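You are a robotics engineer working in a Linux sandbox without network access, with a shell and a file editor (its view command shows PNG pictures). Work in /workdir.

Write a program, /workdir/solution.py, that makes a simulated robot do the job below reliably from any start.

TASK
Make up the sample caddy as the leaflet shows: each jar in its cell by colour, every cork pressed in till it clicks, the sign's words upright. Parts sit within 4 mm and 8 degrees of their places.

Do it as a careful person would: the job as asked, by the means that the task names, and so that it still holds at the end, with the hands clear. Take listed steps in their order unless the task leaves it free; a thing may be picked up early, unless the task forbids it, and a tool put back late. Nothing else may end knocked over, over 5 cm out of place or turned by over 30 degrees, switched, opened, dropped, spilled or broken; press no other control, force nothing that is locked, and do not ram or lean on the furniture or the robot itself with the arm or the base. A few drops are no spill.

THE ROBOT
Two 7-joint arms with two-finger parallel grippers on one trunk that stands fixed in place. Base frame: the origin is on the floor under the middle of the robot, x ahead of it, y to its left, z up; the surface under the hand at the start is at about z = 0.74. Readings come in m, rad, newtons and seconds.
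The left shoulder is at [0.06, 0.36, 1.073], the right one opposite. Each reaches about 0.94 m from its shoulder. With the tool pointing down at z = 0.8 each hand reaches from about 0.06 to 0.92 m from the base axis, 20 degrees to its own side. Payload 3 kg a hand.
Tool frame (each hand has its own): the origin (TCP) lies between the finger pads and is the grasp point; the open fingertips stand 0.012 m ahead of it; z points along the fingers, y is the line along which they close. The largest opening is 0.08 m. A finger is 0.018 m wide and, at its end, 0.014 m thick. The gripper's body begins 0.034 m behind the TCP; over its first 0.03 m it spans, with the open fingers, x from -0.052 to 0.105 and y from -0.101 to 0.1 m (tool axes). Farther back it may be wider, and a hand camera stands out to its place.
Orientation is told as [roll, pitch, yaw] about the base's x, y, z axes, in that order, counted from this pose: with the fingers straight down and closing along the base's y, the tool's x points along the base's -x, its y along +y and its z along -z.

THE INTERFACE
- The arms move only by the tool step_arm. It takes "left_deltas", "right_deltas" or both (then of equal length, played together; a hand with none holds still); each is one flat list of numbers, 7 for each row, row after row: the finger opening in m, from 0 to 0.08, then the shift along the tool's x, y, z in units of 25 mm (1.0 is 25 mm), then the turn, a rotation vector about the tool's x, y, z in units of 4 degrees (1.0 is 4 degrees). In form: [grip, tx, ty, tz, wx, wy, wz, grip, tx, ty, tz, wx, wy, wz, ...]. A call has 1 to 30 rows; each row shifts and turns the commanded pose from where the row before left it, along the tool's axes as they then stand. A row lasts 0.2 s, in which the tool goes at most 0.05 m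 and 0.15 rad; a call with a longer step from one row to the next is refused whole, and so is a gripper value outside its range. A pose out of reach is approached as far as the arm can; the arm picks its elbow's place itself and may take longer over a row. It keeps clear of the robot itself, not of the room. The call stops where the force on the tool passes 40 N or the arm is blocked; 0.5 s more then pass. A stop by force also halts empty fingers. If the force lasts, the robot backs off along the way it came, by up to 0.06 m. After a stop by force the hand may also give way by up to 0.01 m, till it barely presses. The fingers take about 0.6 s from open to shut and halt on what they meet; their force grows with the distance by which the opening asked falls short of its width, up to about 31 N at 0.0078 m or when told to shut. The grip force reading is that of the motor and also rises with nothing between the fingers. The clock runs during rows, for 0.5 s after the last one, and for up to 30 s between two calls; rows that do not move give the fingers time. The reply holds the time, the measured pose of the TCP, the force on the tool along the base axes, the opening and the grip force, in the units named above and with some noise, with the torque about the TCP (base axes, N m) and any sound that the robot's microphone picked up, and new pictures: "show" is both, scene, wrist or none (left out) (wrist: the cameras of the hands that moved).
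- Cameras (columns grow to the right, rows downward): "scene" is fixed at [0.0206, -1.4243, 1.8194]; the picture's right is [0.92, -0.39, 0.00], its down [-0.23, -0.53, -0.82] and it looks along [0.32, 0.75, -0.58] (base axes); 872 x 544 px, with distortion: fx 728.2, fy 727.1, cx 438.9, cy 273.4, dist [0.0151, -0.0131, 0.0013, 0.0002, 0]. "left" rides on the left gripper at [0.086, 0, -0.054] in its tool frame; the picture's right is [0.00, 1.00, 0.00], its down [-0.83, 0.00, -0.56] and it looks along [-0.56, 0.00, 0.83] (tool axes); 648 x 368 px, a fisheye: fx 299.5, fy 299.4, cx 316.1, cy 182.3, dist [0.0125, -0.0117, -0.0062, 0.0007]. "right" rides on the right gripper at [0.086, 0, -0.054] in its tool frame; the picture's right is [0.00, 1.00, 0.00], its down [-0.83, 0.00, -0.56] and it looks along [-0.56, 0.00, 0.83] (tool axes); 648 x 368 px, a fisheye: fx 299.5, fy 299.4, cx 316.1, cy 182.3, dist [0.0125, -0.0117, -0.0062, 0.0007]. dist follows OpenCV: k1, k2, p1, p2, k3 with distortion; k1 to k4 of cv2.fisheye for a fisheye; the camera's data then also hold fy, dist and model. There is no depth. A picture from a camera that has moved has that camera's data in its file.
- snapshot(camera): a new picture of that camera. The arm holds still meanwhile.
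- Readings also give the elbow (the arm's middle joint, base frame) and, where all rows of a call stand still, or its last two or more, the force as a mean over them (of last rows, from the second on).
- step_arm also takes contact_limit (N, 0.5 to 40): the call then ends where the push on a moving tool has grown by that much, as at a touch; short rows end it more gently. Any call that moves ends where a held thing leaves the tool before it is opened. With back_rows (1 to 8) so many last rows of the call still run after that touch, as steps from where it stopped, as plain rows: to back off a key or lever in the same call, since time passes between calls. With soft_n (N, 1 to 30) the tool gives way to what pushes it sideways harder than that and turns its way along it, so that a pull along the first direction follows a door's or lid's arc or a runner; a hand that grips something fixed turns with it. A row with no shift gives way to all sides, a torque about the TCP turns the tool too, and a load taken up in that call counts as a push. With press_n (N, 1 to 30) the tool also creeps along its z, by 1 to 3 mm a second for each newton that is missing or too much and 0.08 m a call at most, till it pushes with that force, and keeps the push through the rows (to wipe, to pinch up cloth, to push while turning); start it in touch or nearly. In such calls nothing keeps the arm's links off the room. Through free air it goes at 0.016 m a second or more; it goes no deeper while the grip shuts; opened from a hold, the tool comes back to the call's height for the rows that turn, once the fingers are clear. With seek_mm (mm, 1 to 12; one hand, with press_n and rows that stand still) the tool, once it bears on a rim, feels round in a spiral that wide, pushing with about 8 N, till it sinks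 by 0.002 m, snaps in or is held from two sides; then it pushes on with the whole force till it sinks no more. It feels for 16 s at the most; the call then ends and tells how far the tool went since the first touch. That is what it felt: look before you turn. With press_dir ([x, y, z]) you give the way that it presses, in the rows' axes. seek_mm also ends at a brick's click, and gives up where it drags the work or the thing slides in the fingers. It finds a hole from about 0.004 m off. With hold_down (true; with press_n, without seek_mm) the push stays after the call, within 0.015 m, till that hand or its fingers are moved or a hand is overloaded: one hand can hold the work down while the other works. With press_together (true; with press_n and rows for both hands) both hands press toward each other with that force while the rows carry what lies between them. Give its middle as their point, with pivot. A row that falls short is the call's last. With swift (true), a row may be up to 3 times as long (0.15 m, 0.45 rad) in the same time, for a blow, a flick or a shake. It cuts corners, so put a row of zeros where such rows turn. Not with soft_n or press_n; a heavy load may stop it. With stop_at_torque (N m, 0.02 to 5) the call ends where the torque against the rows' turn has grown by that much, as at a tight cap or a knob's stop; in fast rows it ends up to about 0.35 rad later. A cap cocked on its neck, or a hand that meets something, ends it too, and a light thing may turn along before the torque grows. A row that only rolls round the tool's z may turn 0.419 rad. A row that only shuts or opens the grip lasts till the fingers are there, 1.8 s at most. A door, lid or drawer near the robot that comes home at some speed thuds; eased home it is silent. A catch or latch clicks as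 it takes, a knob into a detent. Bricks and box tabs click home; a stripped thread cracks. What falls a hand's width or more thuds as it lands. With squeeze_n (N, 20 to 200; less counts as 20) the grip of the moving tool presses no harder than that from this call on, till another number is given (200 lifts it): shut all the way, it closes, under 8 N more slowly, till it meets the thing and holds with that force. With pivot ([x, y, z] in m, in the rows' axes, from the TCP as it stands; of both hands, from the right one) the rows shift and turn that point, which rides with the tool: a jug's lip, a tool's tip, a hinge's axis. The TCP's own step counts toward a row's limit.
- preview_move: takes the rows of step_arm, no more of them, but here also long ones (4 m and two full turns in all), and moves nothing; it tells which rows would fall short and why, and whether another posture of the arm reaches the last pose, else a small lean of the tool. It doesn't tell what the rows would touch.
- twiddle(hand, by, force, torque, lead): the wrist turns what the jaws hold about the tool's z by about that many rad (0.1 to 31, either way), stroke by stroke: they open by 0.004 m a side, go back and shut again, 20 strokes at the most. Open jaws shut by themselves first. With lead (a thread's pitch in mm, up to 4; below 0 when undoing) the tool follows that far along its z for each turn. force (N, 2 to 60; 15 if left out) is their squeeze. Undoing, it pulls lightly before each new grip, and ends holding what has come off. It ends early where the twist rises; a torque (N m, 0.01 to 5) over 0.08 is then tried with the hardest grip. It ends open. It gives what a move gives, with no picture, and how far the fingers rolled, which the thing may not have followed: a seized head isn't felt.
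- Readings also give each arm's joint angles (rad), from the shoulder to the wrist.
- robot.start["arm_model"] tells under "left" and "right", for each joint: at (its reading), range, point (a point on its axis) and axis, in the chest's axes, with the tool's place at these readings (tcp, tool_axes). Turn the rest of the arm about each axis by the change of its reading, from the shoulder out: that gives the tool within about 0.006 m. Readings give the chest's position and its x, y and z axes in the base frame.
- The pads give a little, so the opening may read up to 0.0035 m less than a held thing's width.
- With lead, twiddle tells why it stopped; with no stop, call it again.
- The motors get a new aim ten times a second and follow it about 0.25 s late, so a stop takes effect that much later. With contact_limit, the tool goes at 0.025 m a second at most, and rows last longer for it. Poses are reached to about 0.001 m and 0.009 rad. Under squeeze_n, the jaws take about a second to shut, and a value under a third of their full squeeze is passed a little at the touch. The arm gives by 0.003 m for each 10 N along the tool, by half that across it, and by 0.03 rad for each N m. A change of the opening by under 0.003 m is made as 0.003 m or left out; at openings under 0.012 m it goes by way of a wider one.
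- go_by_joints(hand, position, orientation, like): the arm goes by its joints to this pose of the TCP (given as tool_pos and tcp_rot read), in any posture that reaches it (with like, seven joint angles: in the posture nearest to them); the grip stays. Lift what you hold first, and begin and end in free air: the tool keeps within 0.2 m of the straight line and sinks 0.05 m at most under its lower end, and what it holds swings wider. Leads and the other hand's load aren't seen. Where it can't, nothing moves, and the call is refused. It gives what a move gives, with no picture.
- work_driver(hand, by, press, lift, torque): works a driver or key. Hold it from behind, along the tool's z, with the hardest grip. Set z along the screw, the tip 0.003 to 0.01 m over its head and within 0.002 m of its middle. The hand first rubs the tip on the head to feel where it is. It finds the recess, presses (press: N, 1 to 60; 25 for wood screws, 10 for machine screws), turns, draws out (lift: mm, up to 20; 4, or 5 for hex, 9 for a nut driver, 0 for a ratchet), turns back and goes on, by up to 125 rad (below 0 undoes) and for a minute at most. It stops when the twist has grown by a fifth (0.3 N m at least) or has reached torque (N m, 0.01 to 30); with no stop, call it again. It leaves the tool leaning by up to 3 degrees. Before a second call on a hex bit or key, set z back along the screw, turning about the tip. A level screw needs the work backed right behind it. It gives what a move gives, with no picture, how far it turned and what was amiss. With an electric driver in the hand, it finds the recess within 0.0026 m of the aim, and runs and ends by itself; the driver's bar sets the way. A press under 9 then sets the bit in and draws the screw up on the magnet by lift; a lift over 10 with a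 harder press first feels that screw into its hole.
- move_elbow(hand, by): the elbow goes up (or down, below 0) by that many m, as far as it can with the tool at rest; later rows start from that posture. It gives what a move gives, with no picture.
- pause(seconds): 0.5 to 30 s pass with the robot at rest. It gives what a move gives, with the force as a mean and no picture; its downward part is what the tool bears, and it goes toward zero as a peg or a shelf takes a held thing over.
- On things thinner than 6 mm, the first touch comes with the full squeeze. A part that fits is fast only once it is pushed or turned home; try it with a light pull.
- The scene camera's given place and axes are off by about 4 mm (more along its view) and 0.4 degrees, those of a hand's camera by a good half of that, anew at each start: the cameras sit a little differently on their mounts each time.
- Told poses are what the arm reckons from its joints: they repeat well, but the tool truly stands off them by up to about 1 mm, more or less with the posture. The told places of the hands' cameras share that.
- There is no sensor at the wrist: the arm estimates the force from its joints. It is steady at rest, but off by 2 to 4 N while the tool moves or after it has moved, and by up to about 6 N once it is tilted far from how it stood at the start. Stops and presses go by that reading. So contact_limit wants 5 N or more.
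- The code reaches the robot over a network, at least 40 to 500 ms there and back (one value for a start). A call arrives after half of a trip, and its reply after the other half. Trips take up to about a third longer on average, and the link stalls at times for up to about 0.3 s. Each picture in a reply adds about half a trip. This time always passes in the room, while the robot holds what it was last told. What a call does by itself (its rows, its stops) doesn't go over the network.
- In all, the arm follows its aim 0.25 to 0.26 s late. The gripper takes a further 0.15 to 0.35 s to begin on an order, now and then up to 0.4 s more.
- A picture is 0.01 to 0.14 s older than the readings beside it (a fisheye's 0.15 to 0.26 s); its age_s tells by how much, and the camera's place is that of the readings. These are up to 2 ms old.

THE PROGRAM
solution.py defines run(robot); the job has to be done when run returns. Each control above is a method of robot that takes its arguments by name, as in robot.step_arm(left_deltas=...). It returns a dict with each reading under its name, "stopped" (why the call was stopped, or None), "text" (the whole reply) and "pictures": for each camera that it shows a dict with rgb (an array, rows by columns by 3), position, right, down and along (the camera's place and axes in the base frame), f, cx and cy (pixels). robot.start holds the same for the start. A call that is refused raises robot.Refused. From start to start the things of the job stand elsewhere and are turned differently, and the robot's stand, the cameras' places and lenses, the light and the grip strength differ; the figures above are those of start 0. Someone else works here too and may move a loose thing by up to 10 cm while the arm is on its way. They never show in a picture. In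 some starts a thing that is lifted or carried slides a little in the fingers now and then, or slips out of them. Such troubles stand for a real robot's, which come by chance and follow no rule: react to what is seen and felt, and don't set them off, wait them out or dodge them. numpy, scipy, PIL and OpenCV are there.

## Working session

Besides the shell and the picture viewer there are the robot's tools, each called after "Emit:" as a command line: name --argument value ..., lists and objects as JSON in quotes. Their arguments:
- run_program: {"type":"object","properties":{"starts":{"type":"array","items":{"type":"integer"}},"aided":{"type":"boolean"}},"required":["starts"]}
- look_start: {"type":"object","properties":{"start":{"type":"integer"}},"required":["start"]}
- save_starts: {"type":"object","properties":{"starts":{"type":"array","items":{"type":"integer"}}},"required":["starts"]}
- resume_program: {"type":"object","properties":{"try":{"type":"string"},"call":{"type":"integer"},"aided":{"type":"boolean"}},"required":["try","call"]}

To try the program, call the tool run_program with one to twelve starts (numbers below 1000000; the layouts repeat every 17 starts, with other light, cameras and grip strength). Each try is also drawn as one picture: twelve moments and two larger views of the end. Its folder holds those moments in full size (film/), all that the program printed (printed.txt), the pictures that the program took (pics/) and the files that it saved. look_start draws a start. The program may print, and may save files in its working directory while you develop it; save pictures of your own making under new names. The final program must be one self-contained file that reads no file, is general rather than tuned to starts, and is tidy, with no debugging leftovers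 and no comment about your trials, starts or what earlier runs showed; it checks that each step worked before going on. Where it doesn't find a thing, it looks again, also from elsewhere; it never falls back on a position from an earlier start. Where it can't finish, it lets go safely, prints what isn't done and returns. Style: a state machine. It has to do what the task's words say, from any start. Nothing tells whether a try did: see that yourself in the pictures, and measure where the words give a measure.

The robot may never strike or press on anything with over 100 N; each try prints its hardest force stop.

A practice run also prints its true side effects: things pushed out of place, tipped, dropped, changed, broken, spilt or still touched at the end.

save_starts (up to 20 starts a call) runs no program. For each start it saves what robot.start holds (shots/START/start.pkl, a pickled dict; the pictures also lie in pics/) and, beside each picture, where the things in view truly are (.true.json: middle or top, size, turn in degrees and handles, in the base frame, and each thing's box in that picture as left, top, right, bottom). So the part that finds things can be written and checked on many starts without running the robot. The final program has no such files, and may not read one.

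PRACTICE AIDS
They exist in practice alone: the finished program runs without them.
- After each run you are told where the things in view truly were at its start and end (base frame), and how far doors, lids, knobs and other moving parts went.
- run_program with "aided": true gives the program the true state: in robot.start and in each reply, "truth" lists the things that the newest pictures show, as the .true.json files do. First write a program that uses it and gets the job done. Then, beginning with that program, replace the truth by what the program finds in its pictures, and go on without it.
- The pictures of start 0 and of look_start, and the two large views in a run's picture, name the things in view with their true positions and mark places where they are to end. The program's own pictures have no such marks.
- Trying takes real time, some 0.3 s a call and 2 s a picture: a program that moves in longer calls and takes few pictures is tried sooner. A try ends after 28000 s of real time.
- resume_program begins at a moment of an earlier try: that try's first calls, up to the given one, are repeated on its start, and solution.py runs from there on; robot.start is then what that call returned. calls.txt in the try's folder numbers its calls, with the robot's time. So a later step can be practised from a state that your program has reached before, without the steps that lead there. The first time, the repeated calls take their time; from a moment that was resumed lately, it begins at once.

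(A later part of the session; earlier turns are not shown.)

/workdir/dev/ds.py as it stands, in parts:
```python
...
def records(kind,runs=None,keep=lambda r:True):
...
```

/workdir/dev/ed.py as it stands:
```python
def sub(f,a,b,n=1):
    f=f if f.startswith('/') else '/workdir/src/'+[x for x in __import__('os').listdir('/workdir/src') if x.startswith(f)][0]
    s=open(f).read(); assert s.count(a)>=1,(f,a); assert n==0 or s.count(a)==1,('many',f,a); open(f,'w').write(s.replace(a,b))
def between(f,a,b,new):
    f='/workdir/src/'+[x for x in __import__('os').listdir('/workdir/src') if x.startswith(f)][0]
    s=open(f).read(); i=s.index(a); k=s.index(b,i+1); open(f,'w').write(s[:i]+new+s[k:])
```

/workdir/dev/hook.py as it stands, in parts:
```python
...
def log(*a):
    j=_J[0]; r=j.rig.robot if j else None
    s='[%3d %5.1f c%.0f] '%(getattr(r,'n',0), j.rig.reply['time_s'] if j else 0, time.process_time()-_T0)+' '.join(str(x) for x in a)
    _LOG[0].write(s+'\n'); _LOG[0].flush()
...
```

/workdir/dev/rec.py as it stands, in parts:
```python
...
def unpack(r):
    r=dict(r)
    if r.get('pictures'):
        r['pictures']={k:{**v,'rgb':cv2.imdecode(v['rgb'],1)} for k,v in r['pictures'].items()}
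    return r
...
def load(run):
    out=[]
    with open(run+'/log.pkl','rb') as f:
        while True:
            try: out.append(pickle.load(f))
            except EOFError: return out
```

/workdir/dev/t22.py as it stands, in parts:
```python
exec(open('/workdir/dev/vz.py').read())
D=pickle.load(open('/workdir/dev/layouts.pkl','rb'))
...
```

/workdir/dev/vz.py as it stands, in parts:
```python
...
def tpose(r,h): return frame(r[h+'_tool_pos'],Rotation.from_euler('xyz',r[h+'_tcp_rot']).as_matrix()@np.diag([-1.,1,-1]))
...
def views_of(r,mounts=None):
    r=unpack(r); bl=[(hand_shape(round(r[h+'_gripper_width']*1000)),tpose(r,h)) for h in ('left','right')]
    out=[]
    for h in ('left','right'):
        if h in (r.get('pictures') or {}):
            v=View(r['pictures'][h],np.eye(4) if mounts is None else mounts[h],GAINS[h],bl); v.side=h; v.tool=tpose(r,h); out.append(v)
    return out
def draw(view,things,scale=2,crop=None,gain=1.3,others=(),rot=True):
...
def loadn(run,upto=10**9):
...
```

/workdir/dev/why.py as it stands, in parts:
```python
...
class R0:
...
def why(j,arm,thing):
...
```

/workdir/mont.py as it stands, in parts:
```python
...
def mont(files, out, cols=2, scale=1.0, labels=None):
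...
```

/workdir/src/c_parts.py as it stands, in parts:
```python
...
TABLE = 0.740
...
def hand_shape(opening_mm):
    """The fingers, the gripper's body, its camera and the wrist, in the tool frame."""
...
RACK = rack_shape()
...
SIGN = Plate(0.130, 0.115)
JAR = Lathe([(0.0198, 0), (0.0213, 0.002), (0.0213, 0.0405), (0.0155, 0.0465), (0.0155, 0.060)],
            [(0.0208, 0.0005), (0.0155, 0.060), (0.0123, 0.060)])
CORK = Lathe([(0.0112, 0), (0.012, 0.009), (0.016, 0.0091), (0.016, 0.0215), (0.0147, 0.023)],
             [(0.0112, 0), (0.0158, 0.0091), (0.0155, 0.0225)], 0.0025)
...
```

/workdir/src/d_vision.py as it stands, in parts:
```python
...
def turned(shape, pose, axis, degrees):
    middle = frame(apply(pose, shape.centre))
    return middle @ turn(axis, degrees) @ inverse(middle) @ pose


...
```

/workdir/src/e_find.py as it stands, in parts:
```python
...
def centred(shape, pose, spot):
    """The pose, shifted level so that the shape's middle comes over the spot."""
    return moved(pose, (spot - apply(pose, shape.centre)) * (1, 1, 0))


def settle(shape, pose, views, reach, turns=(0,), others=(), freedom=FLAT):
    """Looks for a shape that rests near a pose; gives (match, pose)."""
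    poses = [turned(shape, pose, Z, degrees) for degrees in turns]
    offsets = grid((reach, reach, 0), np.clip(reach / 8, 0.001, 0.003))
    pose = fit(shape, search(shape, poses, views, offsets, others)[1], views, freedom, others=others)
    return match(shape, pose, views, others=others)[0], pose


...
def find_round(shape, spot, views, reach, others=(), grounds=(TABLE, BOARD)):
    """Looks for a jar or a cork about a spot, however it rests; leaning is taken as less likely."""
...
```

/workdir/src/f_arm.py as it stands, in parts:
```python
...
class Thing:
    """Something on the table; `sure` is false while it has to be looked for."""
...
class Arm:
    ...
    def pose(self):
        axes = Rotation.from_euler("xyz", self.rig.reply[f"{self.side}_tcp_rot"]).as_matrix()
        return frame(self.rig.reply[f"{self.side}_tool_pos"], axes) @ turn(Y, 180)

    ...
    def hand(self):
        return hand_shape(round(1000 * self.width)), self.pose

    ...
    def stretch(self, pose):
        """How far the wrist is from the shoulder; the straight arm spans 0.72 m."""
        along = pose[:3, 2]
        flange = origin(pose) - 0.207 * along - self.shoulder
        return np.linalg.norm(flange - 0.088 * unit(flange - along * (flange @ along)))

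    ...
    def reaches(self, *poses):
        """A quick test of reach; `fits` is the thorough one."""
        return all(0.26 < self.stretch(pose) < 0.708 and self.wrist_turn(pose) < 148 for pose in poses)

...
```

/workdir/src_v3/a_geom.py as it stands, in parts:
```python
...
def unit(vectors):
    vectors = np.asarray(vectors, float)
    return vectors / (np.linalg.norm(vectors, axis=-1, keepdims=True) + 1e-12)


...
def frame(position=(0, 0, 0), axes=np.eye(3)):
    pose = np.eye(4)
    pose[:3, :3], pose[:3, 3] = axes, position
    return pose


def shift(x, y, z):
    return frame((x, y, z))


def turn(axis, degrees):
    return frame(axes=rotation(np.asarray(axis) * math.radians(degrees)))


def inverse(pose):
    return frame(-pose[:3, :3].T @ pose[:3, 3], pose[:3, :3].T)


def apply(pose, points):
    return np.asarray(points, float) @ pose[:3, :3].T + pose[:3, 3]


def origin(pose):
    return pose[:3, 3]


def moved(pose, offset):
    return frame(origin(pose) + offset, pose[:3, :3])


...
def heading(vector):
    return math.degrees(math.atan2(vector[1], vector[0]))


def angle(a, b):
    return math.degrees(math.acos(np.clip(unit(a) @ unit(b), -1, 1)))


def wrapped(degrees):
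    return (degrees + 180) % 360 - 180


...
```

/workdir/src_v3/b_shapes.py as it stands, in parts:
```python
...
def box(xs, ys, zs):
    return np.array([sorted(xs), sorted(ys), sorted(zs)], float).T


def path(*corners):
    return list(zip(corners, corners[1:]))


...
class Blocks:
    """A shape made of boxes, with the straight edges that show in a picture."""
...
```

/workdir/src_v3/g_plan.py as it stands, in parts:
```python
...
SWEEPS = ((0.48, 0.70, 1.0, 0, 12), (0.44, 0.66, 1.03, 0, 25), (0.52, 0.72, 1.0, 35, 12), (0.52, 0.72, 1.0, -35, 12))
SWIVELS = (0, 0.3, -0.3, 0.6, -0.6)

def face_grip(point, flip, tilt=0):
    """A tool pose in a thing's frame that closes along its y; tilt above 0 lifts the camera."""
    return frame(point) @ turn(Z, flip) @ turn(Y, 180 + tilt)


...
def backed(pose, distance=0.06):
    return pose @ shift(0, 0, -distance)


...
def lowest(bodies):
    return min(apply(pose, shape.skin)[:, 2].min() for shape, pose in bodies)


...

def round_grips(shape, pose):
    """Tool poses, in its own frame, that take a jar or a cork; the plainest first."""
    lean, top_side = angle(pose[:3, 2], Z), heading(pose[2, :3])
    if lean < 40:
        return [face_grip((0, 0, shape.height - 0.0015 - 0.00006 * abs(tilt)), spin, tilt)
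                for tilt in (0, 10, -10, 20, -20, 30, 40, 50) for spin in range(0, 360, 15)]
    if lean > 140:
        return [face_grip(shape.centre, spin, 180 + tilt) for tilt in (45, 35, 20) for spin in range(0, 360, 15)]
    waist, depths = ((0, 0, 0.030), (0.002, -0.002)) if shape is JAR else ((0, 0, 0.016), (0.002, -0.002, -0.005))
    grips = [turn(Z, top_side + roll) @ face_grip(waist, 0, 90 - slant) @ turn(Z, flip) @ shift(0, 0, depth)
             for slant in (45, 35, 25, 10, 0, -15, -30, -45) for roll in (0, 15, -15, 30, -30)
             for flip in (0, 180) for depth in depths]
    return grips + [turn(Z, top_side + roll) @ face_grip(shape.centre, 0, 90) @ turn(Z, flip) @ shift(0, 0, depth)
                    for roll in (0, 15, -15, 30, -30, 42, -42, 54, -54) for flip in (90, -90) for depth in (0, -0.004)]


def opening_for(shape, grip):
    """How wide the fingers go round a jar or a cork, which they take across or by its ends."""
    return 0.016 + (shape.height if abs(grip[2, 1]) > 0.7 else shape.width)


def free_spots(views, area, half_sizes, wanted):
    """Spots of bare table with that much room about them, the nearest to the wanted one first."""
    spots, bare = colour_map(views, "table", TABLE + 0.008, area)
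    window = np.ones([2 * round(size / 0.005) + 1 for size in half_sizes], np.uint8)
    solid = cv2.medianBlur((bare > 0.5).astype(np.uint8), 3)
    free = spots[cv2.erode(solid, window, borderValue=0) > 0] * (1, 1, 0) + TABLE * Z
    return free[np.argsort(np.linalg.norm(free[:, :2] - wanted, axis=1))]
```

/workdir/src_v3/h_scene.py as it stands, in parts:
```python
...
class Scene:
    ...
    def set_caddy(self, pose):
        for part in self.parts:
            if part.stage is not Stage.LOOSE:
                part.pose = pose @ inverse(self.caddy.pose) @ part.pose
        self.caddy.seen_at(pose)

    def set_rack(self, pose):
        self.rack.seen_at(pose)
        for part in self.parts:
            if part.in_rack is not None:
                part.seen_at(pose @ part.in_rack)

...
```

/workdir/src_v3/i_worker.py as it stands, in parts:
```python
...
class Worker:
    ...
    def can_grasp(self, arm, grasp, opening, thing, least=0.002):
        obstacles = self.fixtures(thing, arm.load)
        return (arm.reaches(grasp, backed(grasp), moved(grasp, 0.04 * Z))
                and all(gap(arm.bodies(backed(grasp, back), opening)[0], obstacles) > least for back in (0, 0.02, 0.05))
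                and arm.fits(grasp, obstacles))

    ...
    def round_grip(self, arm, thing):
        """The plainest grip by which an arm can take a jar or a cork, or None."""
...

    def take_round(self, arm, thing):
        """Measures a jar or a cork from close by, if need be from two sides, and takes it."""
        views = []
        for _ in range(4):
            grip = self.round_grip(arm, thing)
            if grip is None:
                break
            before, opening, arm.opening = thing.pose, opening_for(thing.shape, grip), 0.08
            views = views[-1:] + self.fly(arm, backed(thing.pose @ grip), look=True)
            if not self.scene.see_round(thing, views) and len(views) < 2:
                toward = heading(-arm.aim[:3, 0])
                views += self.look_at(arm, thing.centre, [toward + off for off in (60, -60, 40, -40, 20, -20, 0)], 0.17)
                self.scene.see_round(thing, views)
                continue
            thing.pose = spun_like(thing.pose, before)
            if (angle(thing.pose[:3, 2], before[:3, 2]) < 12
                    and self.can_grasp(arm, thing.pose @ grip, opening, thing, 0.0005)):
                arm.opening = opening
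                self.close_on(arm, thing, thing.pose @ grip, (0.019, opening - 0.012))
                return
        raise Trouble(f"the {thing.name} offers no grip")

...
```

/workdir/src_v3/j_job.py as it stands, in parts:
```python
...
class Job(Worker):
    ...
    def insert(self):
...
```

```bash
cd /workdir; python3 - <<'E'
import sys; sys.path.insert(0,'/workdir/dev')
from ed import *
between('g_','def round_grips','def opening_for','''def round_grips(shape, pose):
    """Tool poses, in its own frame, that take a jar or a cork; the plainest first."""
    lean, top_side = angle(pose[:3, 2], Z), heading(pose[2, :3])
    if lean < 40:
        return [backed(face_grip((0, 0, shape.height - 0.0015 - 0.00006 * abs(tilt)), spin, tilt), 0.005 * (tilt > 50))
                for tilt in (0, 10, -10, 20, -20, 30, 40, 47, 52, 57) for spin in range(0, 360, 10)]
    if lean > 140:
        return [face_grip(shape.centre, spin, 180 + tilt) for tilt in (45, 35, 20) for spin in range(0, 360, 15)]
    waist, backs = ((0, 0, 0.030), (-0.002, 0.002)) if shape is JAR else ((0, 0, 0.016), (0.002, 0.006))
    across = [face_grip(waist, roll, 90 - slant) @ turn(Z, flip)
              for roll in (0, 15, -15, 30, -30) for flip in (0, 180)
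              for slant in (45, 50, 35, 25, 10, 0, -15, -30, -45, -52, -58)]
    by_ends = [face_grip(shape.centre, roll, 180 - lean) @ turn(Z, flip)
               for roll in (0, 15, -15, 30, -30, 42, -42, 50, -50, 56, -56) for flip in (90, -90)]
    grips = [backed(turn(Z, top_side) @ grip, back) for grip in across + by_ends for back in backs]
    return [turned(shape, grip, pose[2, :3], skew) for skew in (0, 14, -14) for grip in grips]


def setting_pose(shape, hold, tilt):
    """The tool's pose that rests a round load at a tilt on the origin, with the least lean of the hand."""
    axis = (turn(Y, 180) @ hold)[:3, 2]
    tool = turn(unit(np.cross(axis, Z)), angle(axis, Z) - tilt) @ turn(Y, 180)
    return moved(tool, -apply(tool @ hold, shape.centre) * (1, 1, 0) - Z * lowest([(shape, tool @ hold)]))


def can_stand(shape, grip):
    """Whether a grip lets the hand set a round thing down so nearly upright that it falls on its foot."""
    tool = setting_pose(shape, inverse(grip), STANDING_TILTS[-1])
    return abs(grip[2, 1]) < 0.2 and lowest([(hand_shape(50), tool)]) > 0.004


''')
sub('g_','SWIVELS = ','STANDING_TILTS = (0, 5, 10, 15, 20, 24)\nSWIVELS = ')
E
grep -n "def turned" -A3 src/d_vision.py
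```

```text
152:def turned(shape, pose, axis, degrees):
153-    middle = frame(apply(pose, shape.centre))
154-    return middle @ turn(axis, degrees) @ inverse(middle) @ pose
155-
```

```bash
cd /workdir; python3 - <<'E'
import sys; sys.path.insert(0,'/workdir/dev')
from ed import *
between('g_','    across = [face_grip','def setting_pose','''    across = [face_grip(waist, roll, lean - slant) @ turn(Z, flip) for roll in (0, 15, -15, 30, -30)
              for slant in (45, 35, 25, 50, 10, 0, -15, -30, -45, 56, -52, -57) for flip in (0, 180)]
    by_ends = [face_grip(shape.centre, roll, 90) @ turn(Z, flip)
               for roll in (0, 15, -15, 30, -30, 42, -42, 50, -50, 56, -56) for flip in (90, -90)]
    middle = frame(shape.centre)
    return [backed(middle @ turn(pose[2, :3], skew) @ inverse(middle) @ turn(Z, top_side) @ grip, back)
            for skew in (0, 14, -14) for grip in across + by_ends for back in backs]


''')
sub('g_','return abs(grip[2, 1]) < 0.2 and lowest','return lowest')
between('i_','    def round_grip','    def take_round','''    def round_grip(self, arm, thing, any_grip=True):
        """The plainest grip by which an arm can take a jar or a cork, or None; at best one that can stand it up."""
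        grips = [grip for grip in round_grips(thing.shape, thing.pose) if arm.reaches(thing.pose @ grip)]
        if angle(thing.pose[:3, 2], Z) < 40:
            usual = -45 * arm.outward
            grips.sort(key=lambda grip: angle(grip[:3, 2], -Z)
                       + 0.04 * abs(wrapped(heading(-(thing.pose @ grip)[:3, 0]) - usual)))
        standing = [grip for grip in grips if can_stand(thing.shape, grip)]
        return next((grip for group in [standing] + [grips] * any_grip for least in (0.005, 0.0015) for grip in group
                     if self.can_grasp(arm, thing.pose @ grip, opening_for(thing.shape, grip), thing, least)), None)

''')
sub('f_','< 0.708','< 0.712')
E
cat > dev/t23.py <<'E'
exec(open('/workdir/dev/why.py').read().split("if __name__")[0])
D=pickle.load(open('/workdir/dev/layouts.pkl','rb'))
def job(k,near=0,aside=0):
    d=D[k]; L=loadn(d['run'],0); j=Job(R0(unpack(L[0][2]))); sc=j.scene
    sc.room=[(Blocks(b),p) for b,p in d['room']]; sc.boards=d['boards']; sc.area=d['area']
    rk=d['rack']; rk=moved(rk,X*(min(origin(rk)[0],.835)-origin(rk)[0]-near)-aside*Y); sc.set_rack(rk)
    for p in [*sc.dividers,sc.sign]: p.in_rack=None; p.sure=False
    sc.set_caddy(shift(.41,.02,TABLE)@turn(Z,-90)); return j
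def cork(x,y,tilt,h,shape=CORK):
    P=turn(Z,h)@turn(Y,tilt); P=moved(P,Z*(TABLE-apply(P,shape.skin)[:,2].min())); return Thing('cork',shape,centred(shape,P,np.array([x,y,0])))
def tell(j,t,arm=None):
    g=j.round_grip(arm or j.right,t)
    if g is None: return '   --   '
    G=t.pose@g; return 'L%02.0f%s%.3f'%(angle(G[:3,2],-Z),'s' if can_stand(t.shape,g) else 't',(arm or j.right).stretch(G))
if __name__=='__main__':
  for k,x,y,tilt,hs in [(3,.893,-.395,0,[0]),(9,.865,-.044,0,[0]),(13,.869,-.369,0,[0]),(10,.907,-.324,0,[0]),(10,.926,-.236,0,[0]),(7,.953,-.436,0,[0]),(7,.953,-.436,62,[166]),(7,.953,-.436,92,[166]),
      (0,.894,-.285,92,range(0,360,45)),(5,.884,-.381,92,range(0,360,45)),(6,.893,-.421,92,range(0,360,45))]:
    for near,aside in ((0,0),(.1,0)):
        j=job(k,near,aside); t0=time.time()
        print(k,x,y,tilt,near,*[tell(j,cork(x,y,tilt,h)) for h in hs],'%.1fs'%(time.time()-t0))
E
python3 dev/t23.py
```

```text
3 0.893 -0.395 0 0 L20s0.711 0.0s
3 0.893 -0.395 0 0.1 L20s0.711 0.0s
9 0.865 -0.044 0 0 L52s0.704 0.1s
9 0.865 -0.044 0 0.1 L52s0.704 0.1s
13 0.869 -0.369 0 0 L10s0.705 0.0s
13 0.869 -0.369 0 0.1 L10s0.705 0.0s
10 0.907 -0.324 0 0 L20s0.711 0.1s
10 0.907 -0.324 0 0.1 L20s0.710 0.0s
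10 0.926 -0.236 0 0    --    0.3s
10 0.926 -0.236 0 0.1    --    0.2s
7 0.953 -0.436 0 0    --    0.0s
7 0.953 -0.436 0 0.1    --    0.0s
7 0.953 -0.436 62 0    --    0.0s
7 0.953 -0.436 62 0.1    --    0.0s
7 0.953 -0.436 92 0    --    0.0s
7 0.953 -0.436 92 0.1    --    0.0s
0 0.894 -0.285 92 0    --       --       --       --       --       --       --       --    14.0s
0 0.894 -0.285 92 0.1    --       --       --       --       --    L25s0.701    --       --    12.0s
5 0.884 -0.381 92 0 L15t0.701    --    L15t0.697    --    L10t0.707    --    L15t0.697 L15t0.707 9.4s
5 0.884 -0.381 92 0.1 L15t0.701 L30t0.689 L15t0.697 L25s0.690 L45s0.648 L25s0.693 L15t0.697 L30t0.689 1.4s
6 0.893 -0.421 92 0    --       --    L15t0.708 L25t0.690    --    L15t0.710 L15t0.708    --    10.1s
6 0.893 -0.421 92 0.1 L30t0.680 L30t0.697 L15t0.708 L25s0.698 L45s0.659 L25s0.706 L15t0.708 L30t0.697 1.2s
```

```bash
cd /workdir; grep -E "see_round cork " runs/014_start41/log.txt | cut -c1-150 | head -4; grep -E "see_round cork " runs/014_start34/log.txt | cut -c1-150 | head -3; cat > dev/t24.py <<'E'
exec(open('/workdir/dev/ds.py').read())
ims=[];lab=[]
for r in records('see_round',runs=(41,34,44),keep=lambda r:r['name']=='cork' and (r['run'][9:],r['n']) in (('41',356),('34',362),('44',370))):
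    c=apply(r.pose,CORK.centre); s,P=find_round(CORK,c,r.views,.016,r.others); print(r.tag,s,apply(P,CORK.centre),angle(P[:3,2],Z),heading(P[:3,2]))
    for v in r.views: ims.append(draw(v,[(CORK,P)],1,None,gain=1.1)); lab.append(r.tag)
mont(ims,'/workdir/v/a.png',2,1,lab)
E
python3 dev/t24.py
```

```text
[220 497.3 c23]   see_round cork of the red jar True [594.8 -108.9 740.0] tilt 0.0 yaw -0.0  | vs truth [0.8 1.1 0.5] tilt 0 yaw 93.0
[235 531.9 c25]   see_round cork of the yellow jar True [846.7 -502.7 740.0] tilt 0.0 yaw 0.0  | vs truth [-0.3 0.3 0.5] tilt 0 yaw -150.0
[236 534.1 c25]   see_round cork of the yellow jar True [846.8 -502.6 740.0] tilt 0.0 yaw 0.0  | vs truth [-0.2 0.4 0.5] tilt 0 yaw -150.0
[255 575.5 c28]   see_round cork of the green jar True [517.2 -254.2 740.0] tilt 0.0 yaw 0.0  | vs truth [0.2 0.8 0.5] tilt 0 yaw 117.0
[206 454.1 c25]   see_round cork of the red jar True [818.2 -80.9 740.0] tilt 0.0 yaw -0.0  | vs truth [-0.8 0.1 0.5] tilt 0 yaw 173.0
[223 481.9 c25]   see_round cork of the yellow jar True [411.2 -383.9 740.0] tilt 0.0 yaw 0.0  | vs truth [0.2 0.1 0.5] tilt 0 yaw 25.0
[224 483.7 c25]   see_round cork of the yellow jar True [411.2 -383.9 740.0] tilt 0.0 yaw 0.0  | vs truth [0.2 0.1 0.5] tilt 0 yaw 25.0
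34:362 0.7453400766912729 [ 0.8939 -0.2848  0.7562] 92.71078360824308 -2.2359644968411003
41:356 0.7008470501293281 [ 0.9439 -0.4306  0.7559] 94.11552585301946 -2.083966736072387
44:370 0.8547873621040485 [ 0.9251 -0.2373  0.7526] 0.07643116263578788 -142.56756203680808
```

View /workdir/v/a.png

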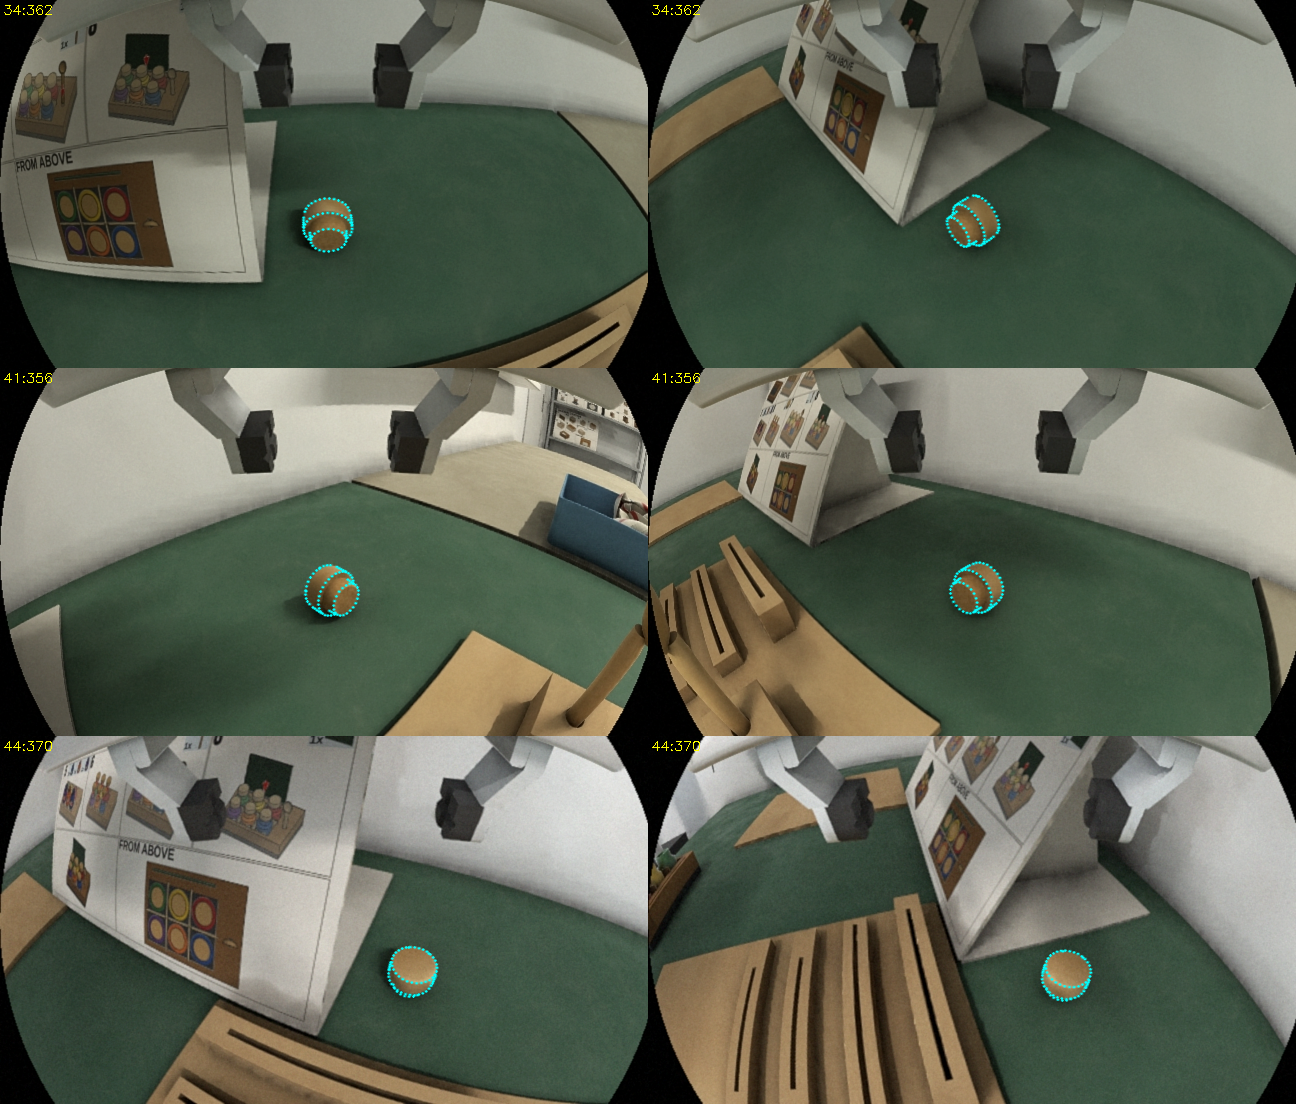

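```bash
cd /workdir; cat > dev/t25.py <<'E'
exec(open('/workdir/dev/t23.py').read().rsplit("if __name__",1)[0])
j=job(0); a=j.right; out=[]
for d in sorted(glob.glob('/workdir/runs/00[2-9]*')+glob.glob('/workdir/runs/014_start4[14]')):
    if not os.path.exists(d+'/log.pkl'): continue
    for l in loadn(os.path.basename(d),530):
        r=l[2]
        if 'right_tool_pos' in r:
            for arm in j.rig.arms: out.append((round(arm.stretch(tpose(r,arm.side)),4),r[arm.side+'_joint angles'][3],d[-11:],'short' in r.get('text','') or 'reach' in r.get('text','')))
out.sort(reverse=True); print(out[:14]); print(a.chain.low,a.chain.high)
E
python3 dev/t25.py
```

```text
[(np.float64(0.7095), 0.796, '014_start41', False), (np.float64(0.7086), 0.817, '014_start41', False), (np.float64(0.7083), 0.817, '014_start41', False), (np.float64(0.7082), 0.805, '014_start44', False), (np.float64(0.7072), 0.833, '014_start44', False), (np.float64(0.707), 0.841, '014_start41', False), (np.float64(0.7068), 0.843, '014_start44', False), (np.float64(0.7067), 0.836, '014_start44', False), (np.float64(0.7067), 0.829, '/009_start3', False), (np.float64(0.7067), 0.829, '/008_start3', False), (np.float64(0.7066), 0.84, '014_start44', False), (np.float64(0.7061), 0.845, '014_start44', False), (np.float64(0.7058), 0.843, '014_start44', False), (np.float64(0.7054), 0.857, '014_start44', False)]
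[-2.8623 -1.7279 -2.8623  0.1047 -2.8623 -0.576  -3.6477] [2.8623 1.7279 2.8623 3.0369 2.8623 3.1241 2.0769]
```

```bash
cd /workdir; cat > dev/t26.py <<'E'
exec(open('/workdir/dev/ds.py').read())
def sheet(w,lean,h=.40):
    a=math.radians(lean); top=(h*math.sin(a),h*math.cos(a))
    return Blocks([box((.3,.31),(0,w),(0,.01))],path((top[0],0,top[1]),(0,0,0),(0,w,0),(top[0],w,top[1])),.008)
ims=[]
for r in records('see_round',runs=(34,44),keep=lambda r:r['name']=='cork' and (r['run'][9:],r['n']) in (('34',362),('44',370))):
    P0=shift(.863,-.25 if '34' in r.tag else -.195,TABLE)
    for lean in (24,26,28,30,32):
        S=sheet(.43,lean); s,P=settle(S,P0,r.views,.016,(-2,0,2),r.bodies); print(r.tag,lean,round(s,2),origin(P),round(heading(P[:,0]),1))
        if lean==28: ims+=[draw(v,[(S,P)],1,None,1.1,r.bodies) for v in r.views]
D=pickle.load(open('/workdir/dev/layouts.pkl','rb'))
for k in (0,10,13):
    L=loadn(D[k]['run'],4); V=[v for l in L[1:5] for v in views_of(l[2])]; rk=D[k]['rack']; oth=[(RACK,rk),(SIGN,rk)]
    for w in (.41,.42,.425,.43,.435,.44):
        s,P=settle(sheet(w,28),shift(origin(rk)[0]+.028,origin(rk)[1]+.02,TABLE),V,.024,(0,),oth); print(k,w,round(s,2),origin(P)-origin(rk),round(heading(P[:,0]),1))
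mont(ims,'/workdir/v/a.png',2,1)
E
python3 dev/t26.py
```

```text
34:362 24 0.87 [ 0.8643 -0.2416  0.74  ] -0.0
34:362 26 0.88 [ 0.8643 -0.2404  0.74  ] 0.0
34:362 28 0.89 [ 0.8644 -0.2402  0.74  ] 0.1
34:362 30 0.88 [ 0.8634 -0.2399  0.74  ] -0.1
34:362 32 0.86 [ 0.8633 -0.2396  0.74  ] -0.2
44:370 24 0.8 [ 0.8637 -0.1949  0.74  ] 0.3
44:370 26 0.82 [ 0.8638 -0.1946  0.74  ] 0.3
44:370 28 0.88 [ 0.8638 -0.193   0.74  ] 0.3
44:370 30 0.88 [ 0.8612 -0.1929  0.74  ] 0.1
44:370 32 0.84 [ 0.8612 -0.1918  0.74  ] 0.1
0 0.41 0.88 [ 0.0282  0.0381 -0.008 ] -0.1
0 0.42 0.92 [ 0.0282  0.0286 -0.008 ] -0.1
0 0.425 0.89 [ 0.0281  0.0278 -0.008 ] -0.2
0 0.43 0.86 [ 0.028   0.0268 -0.008 ] -0.2
0 0.435 0.81 [ 0.0279  0.0293 -0.008 ] -0.2
0 0.44 0.83 [ 0.0283  0.0083 -0.008 ] -0.1
10 0.41 0.83 [ 0.0273  0.0439 -0.008 ] -0.1
10 0.42 0.87 [ 0.0272  0.0339 -0.008 ] -0.1
10 0.425 0.88 [ 0.0282  0.0293 -0.008 ] 0.1
10 0.43 0.84 [ 0.0278  0.0241 -0.008 ] 0.0
10 0.435 0.84 [ 0.0282  0.019  -0.008 ] 0.1
10 0.44 0.83 [ 0.028  0.014 -0.008] 0.1
13 0.41 0.77 [ 0.0363  0.0405 -0.008 ] 0.7
13 0.42 0.77 [ 0.0364  0.0304 -0.008 ] 0.7
13 0.425 0.74 [ 0.0368  0.0256 -0.008 ] 0.8
13 0.43 0.76 [ 0.036   0.0202 -0.008 ] 0.5
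13 0.435 0.77 [ 0.037   0.0156 -0.008 ] 0.8
13 0.44 0.74 [ 0.0372  0.0106 -0.008 ] 0.9
```

View /workdir/v/a.png

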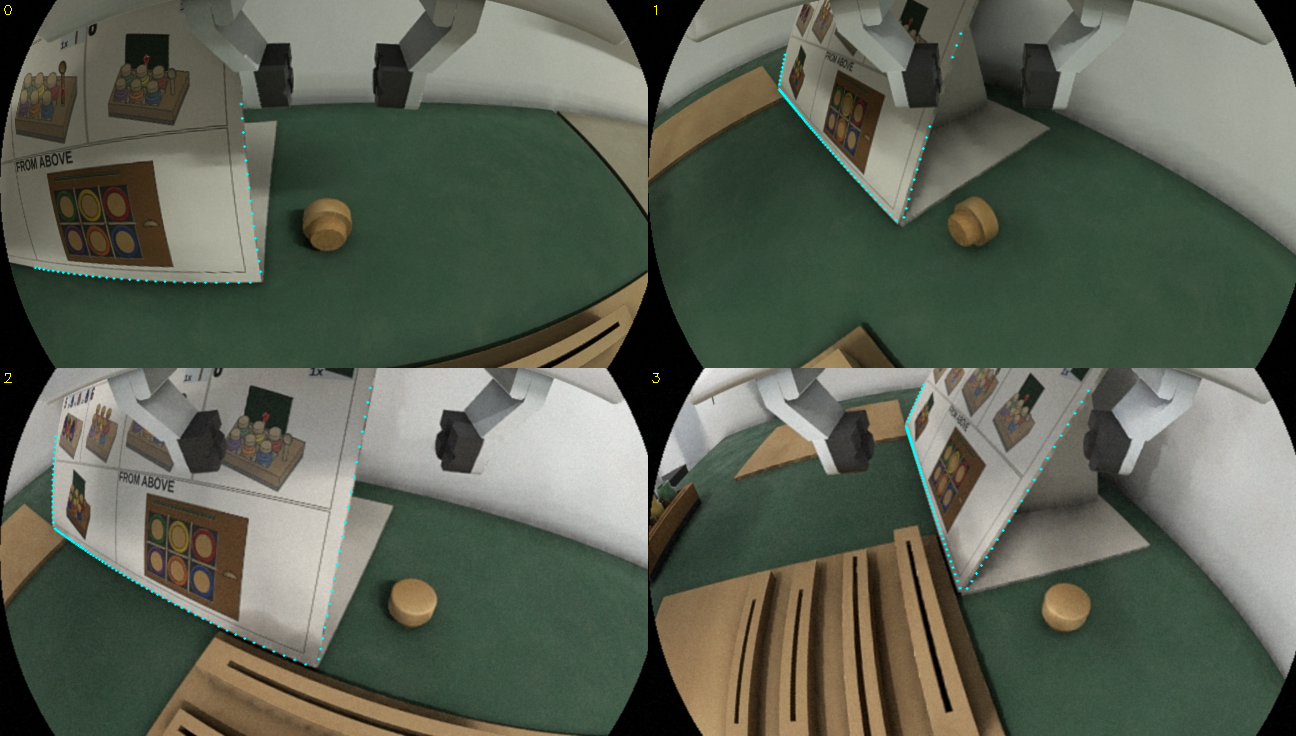

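```bash
cd /workdir; wc -l src/*.py; cat dev/build.sh; cat dev/ed.py
```

```text
  109 src/a_geom.py
  146 src/b_shapes.py
   93 src/c_parts.py
  244 src/d_vision.py
  162 src/e_find.py
  304 src/f_arm.py
   99 src/g_plan.py
  132 src/h_scene.py
  326 src/i_worker.py
  375 src/j_job.py
 1990 total
#!/bin/bash
cd /workdir; cat src/[a-z]_*.py > solution.py
if [ "$1" != final ]; then cat dev/hook.py >> solution.py; fi
if [ -n "$2" ]; then cat $2 >> solution.py; fi
python3 -m py_compile solution.py && wc -l solution.py
def sub(f,a,b,n=1):
    f=f if f.startswith('/') else '/workdir/src/'+[x for x in __import__('os').listdir('/workdir/src') if x.startswith(f)][0]
    s=open(f).read(); assert s.count(a)>=1,(f,a); assert n==0 or s.count(a)==1,('many',f,a); open(f,'w').write(s.replace(a,b))
def between(f,a,b,new):
    f='/workdir/src/'+[x for x in __import__('os').listdir('/workdir/src') if x.startswith(f)][0]
    s=open(f).read(); i=s.index(a); k=s.index(b,i+1); open(f,'w').write(s[:i]+new+s[k:])
```

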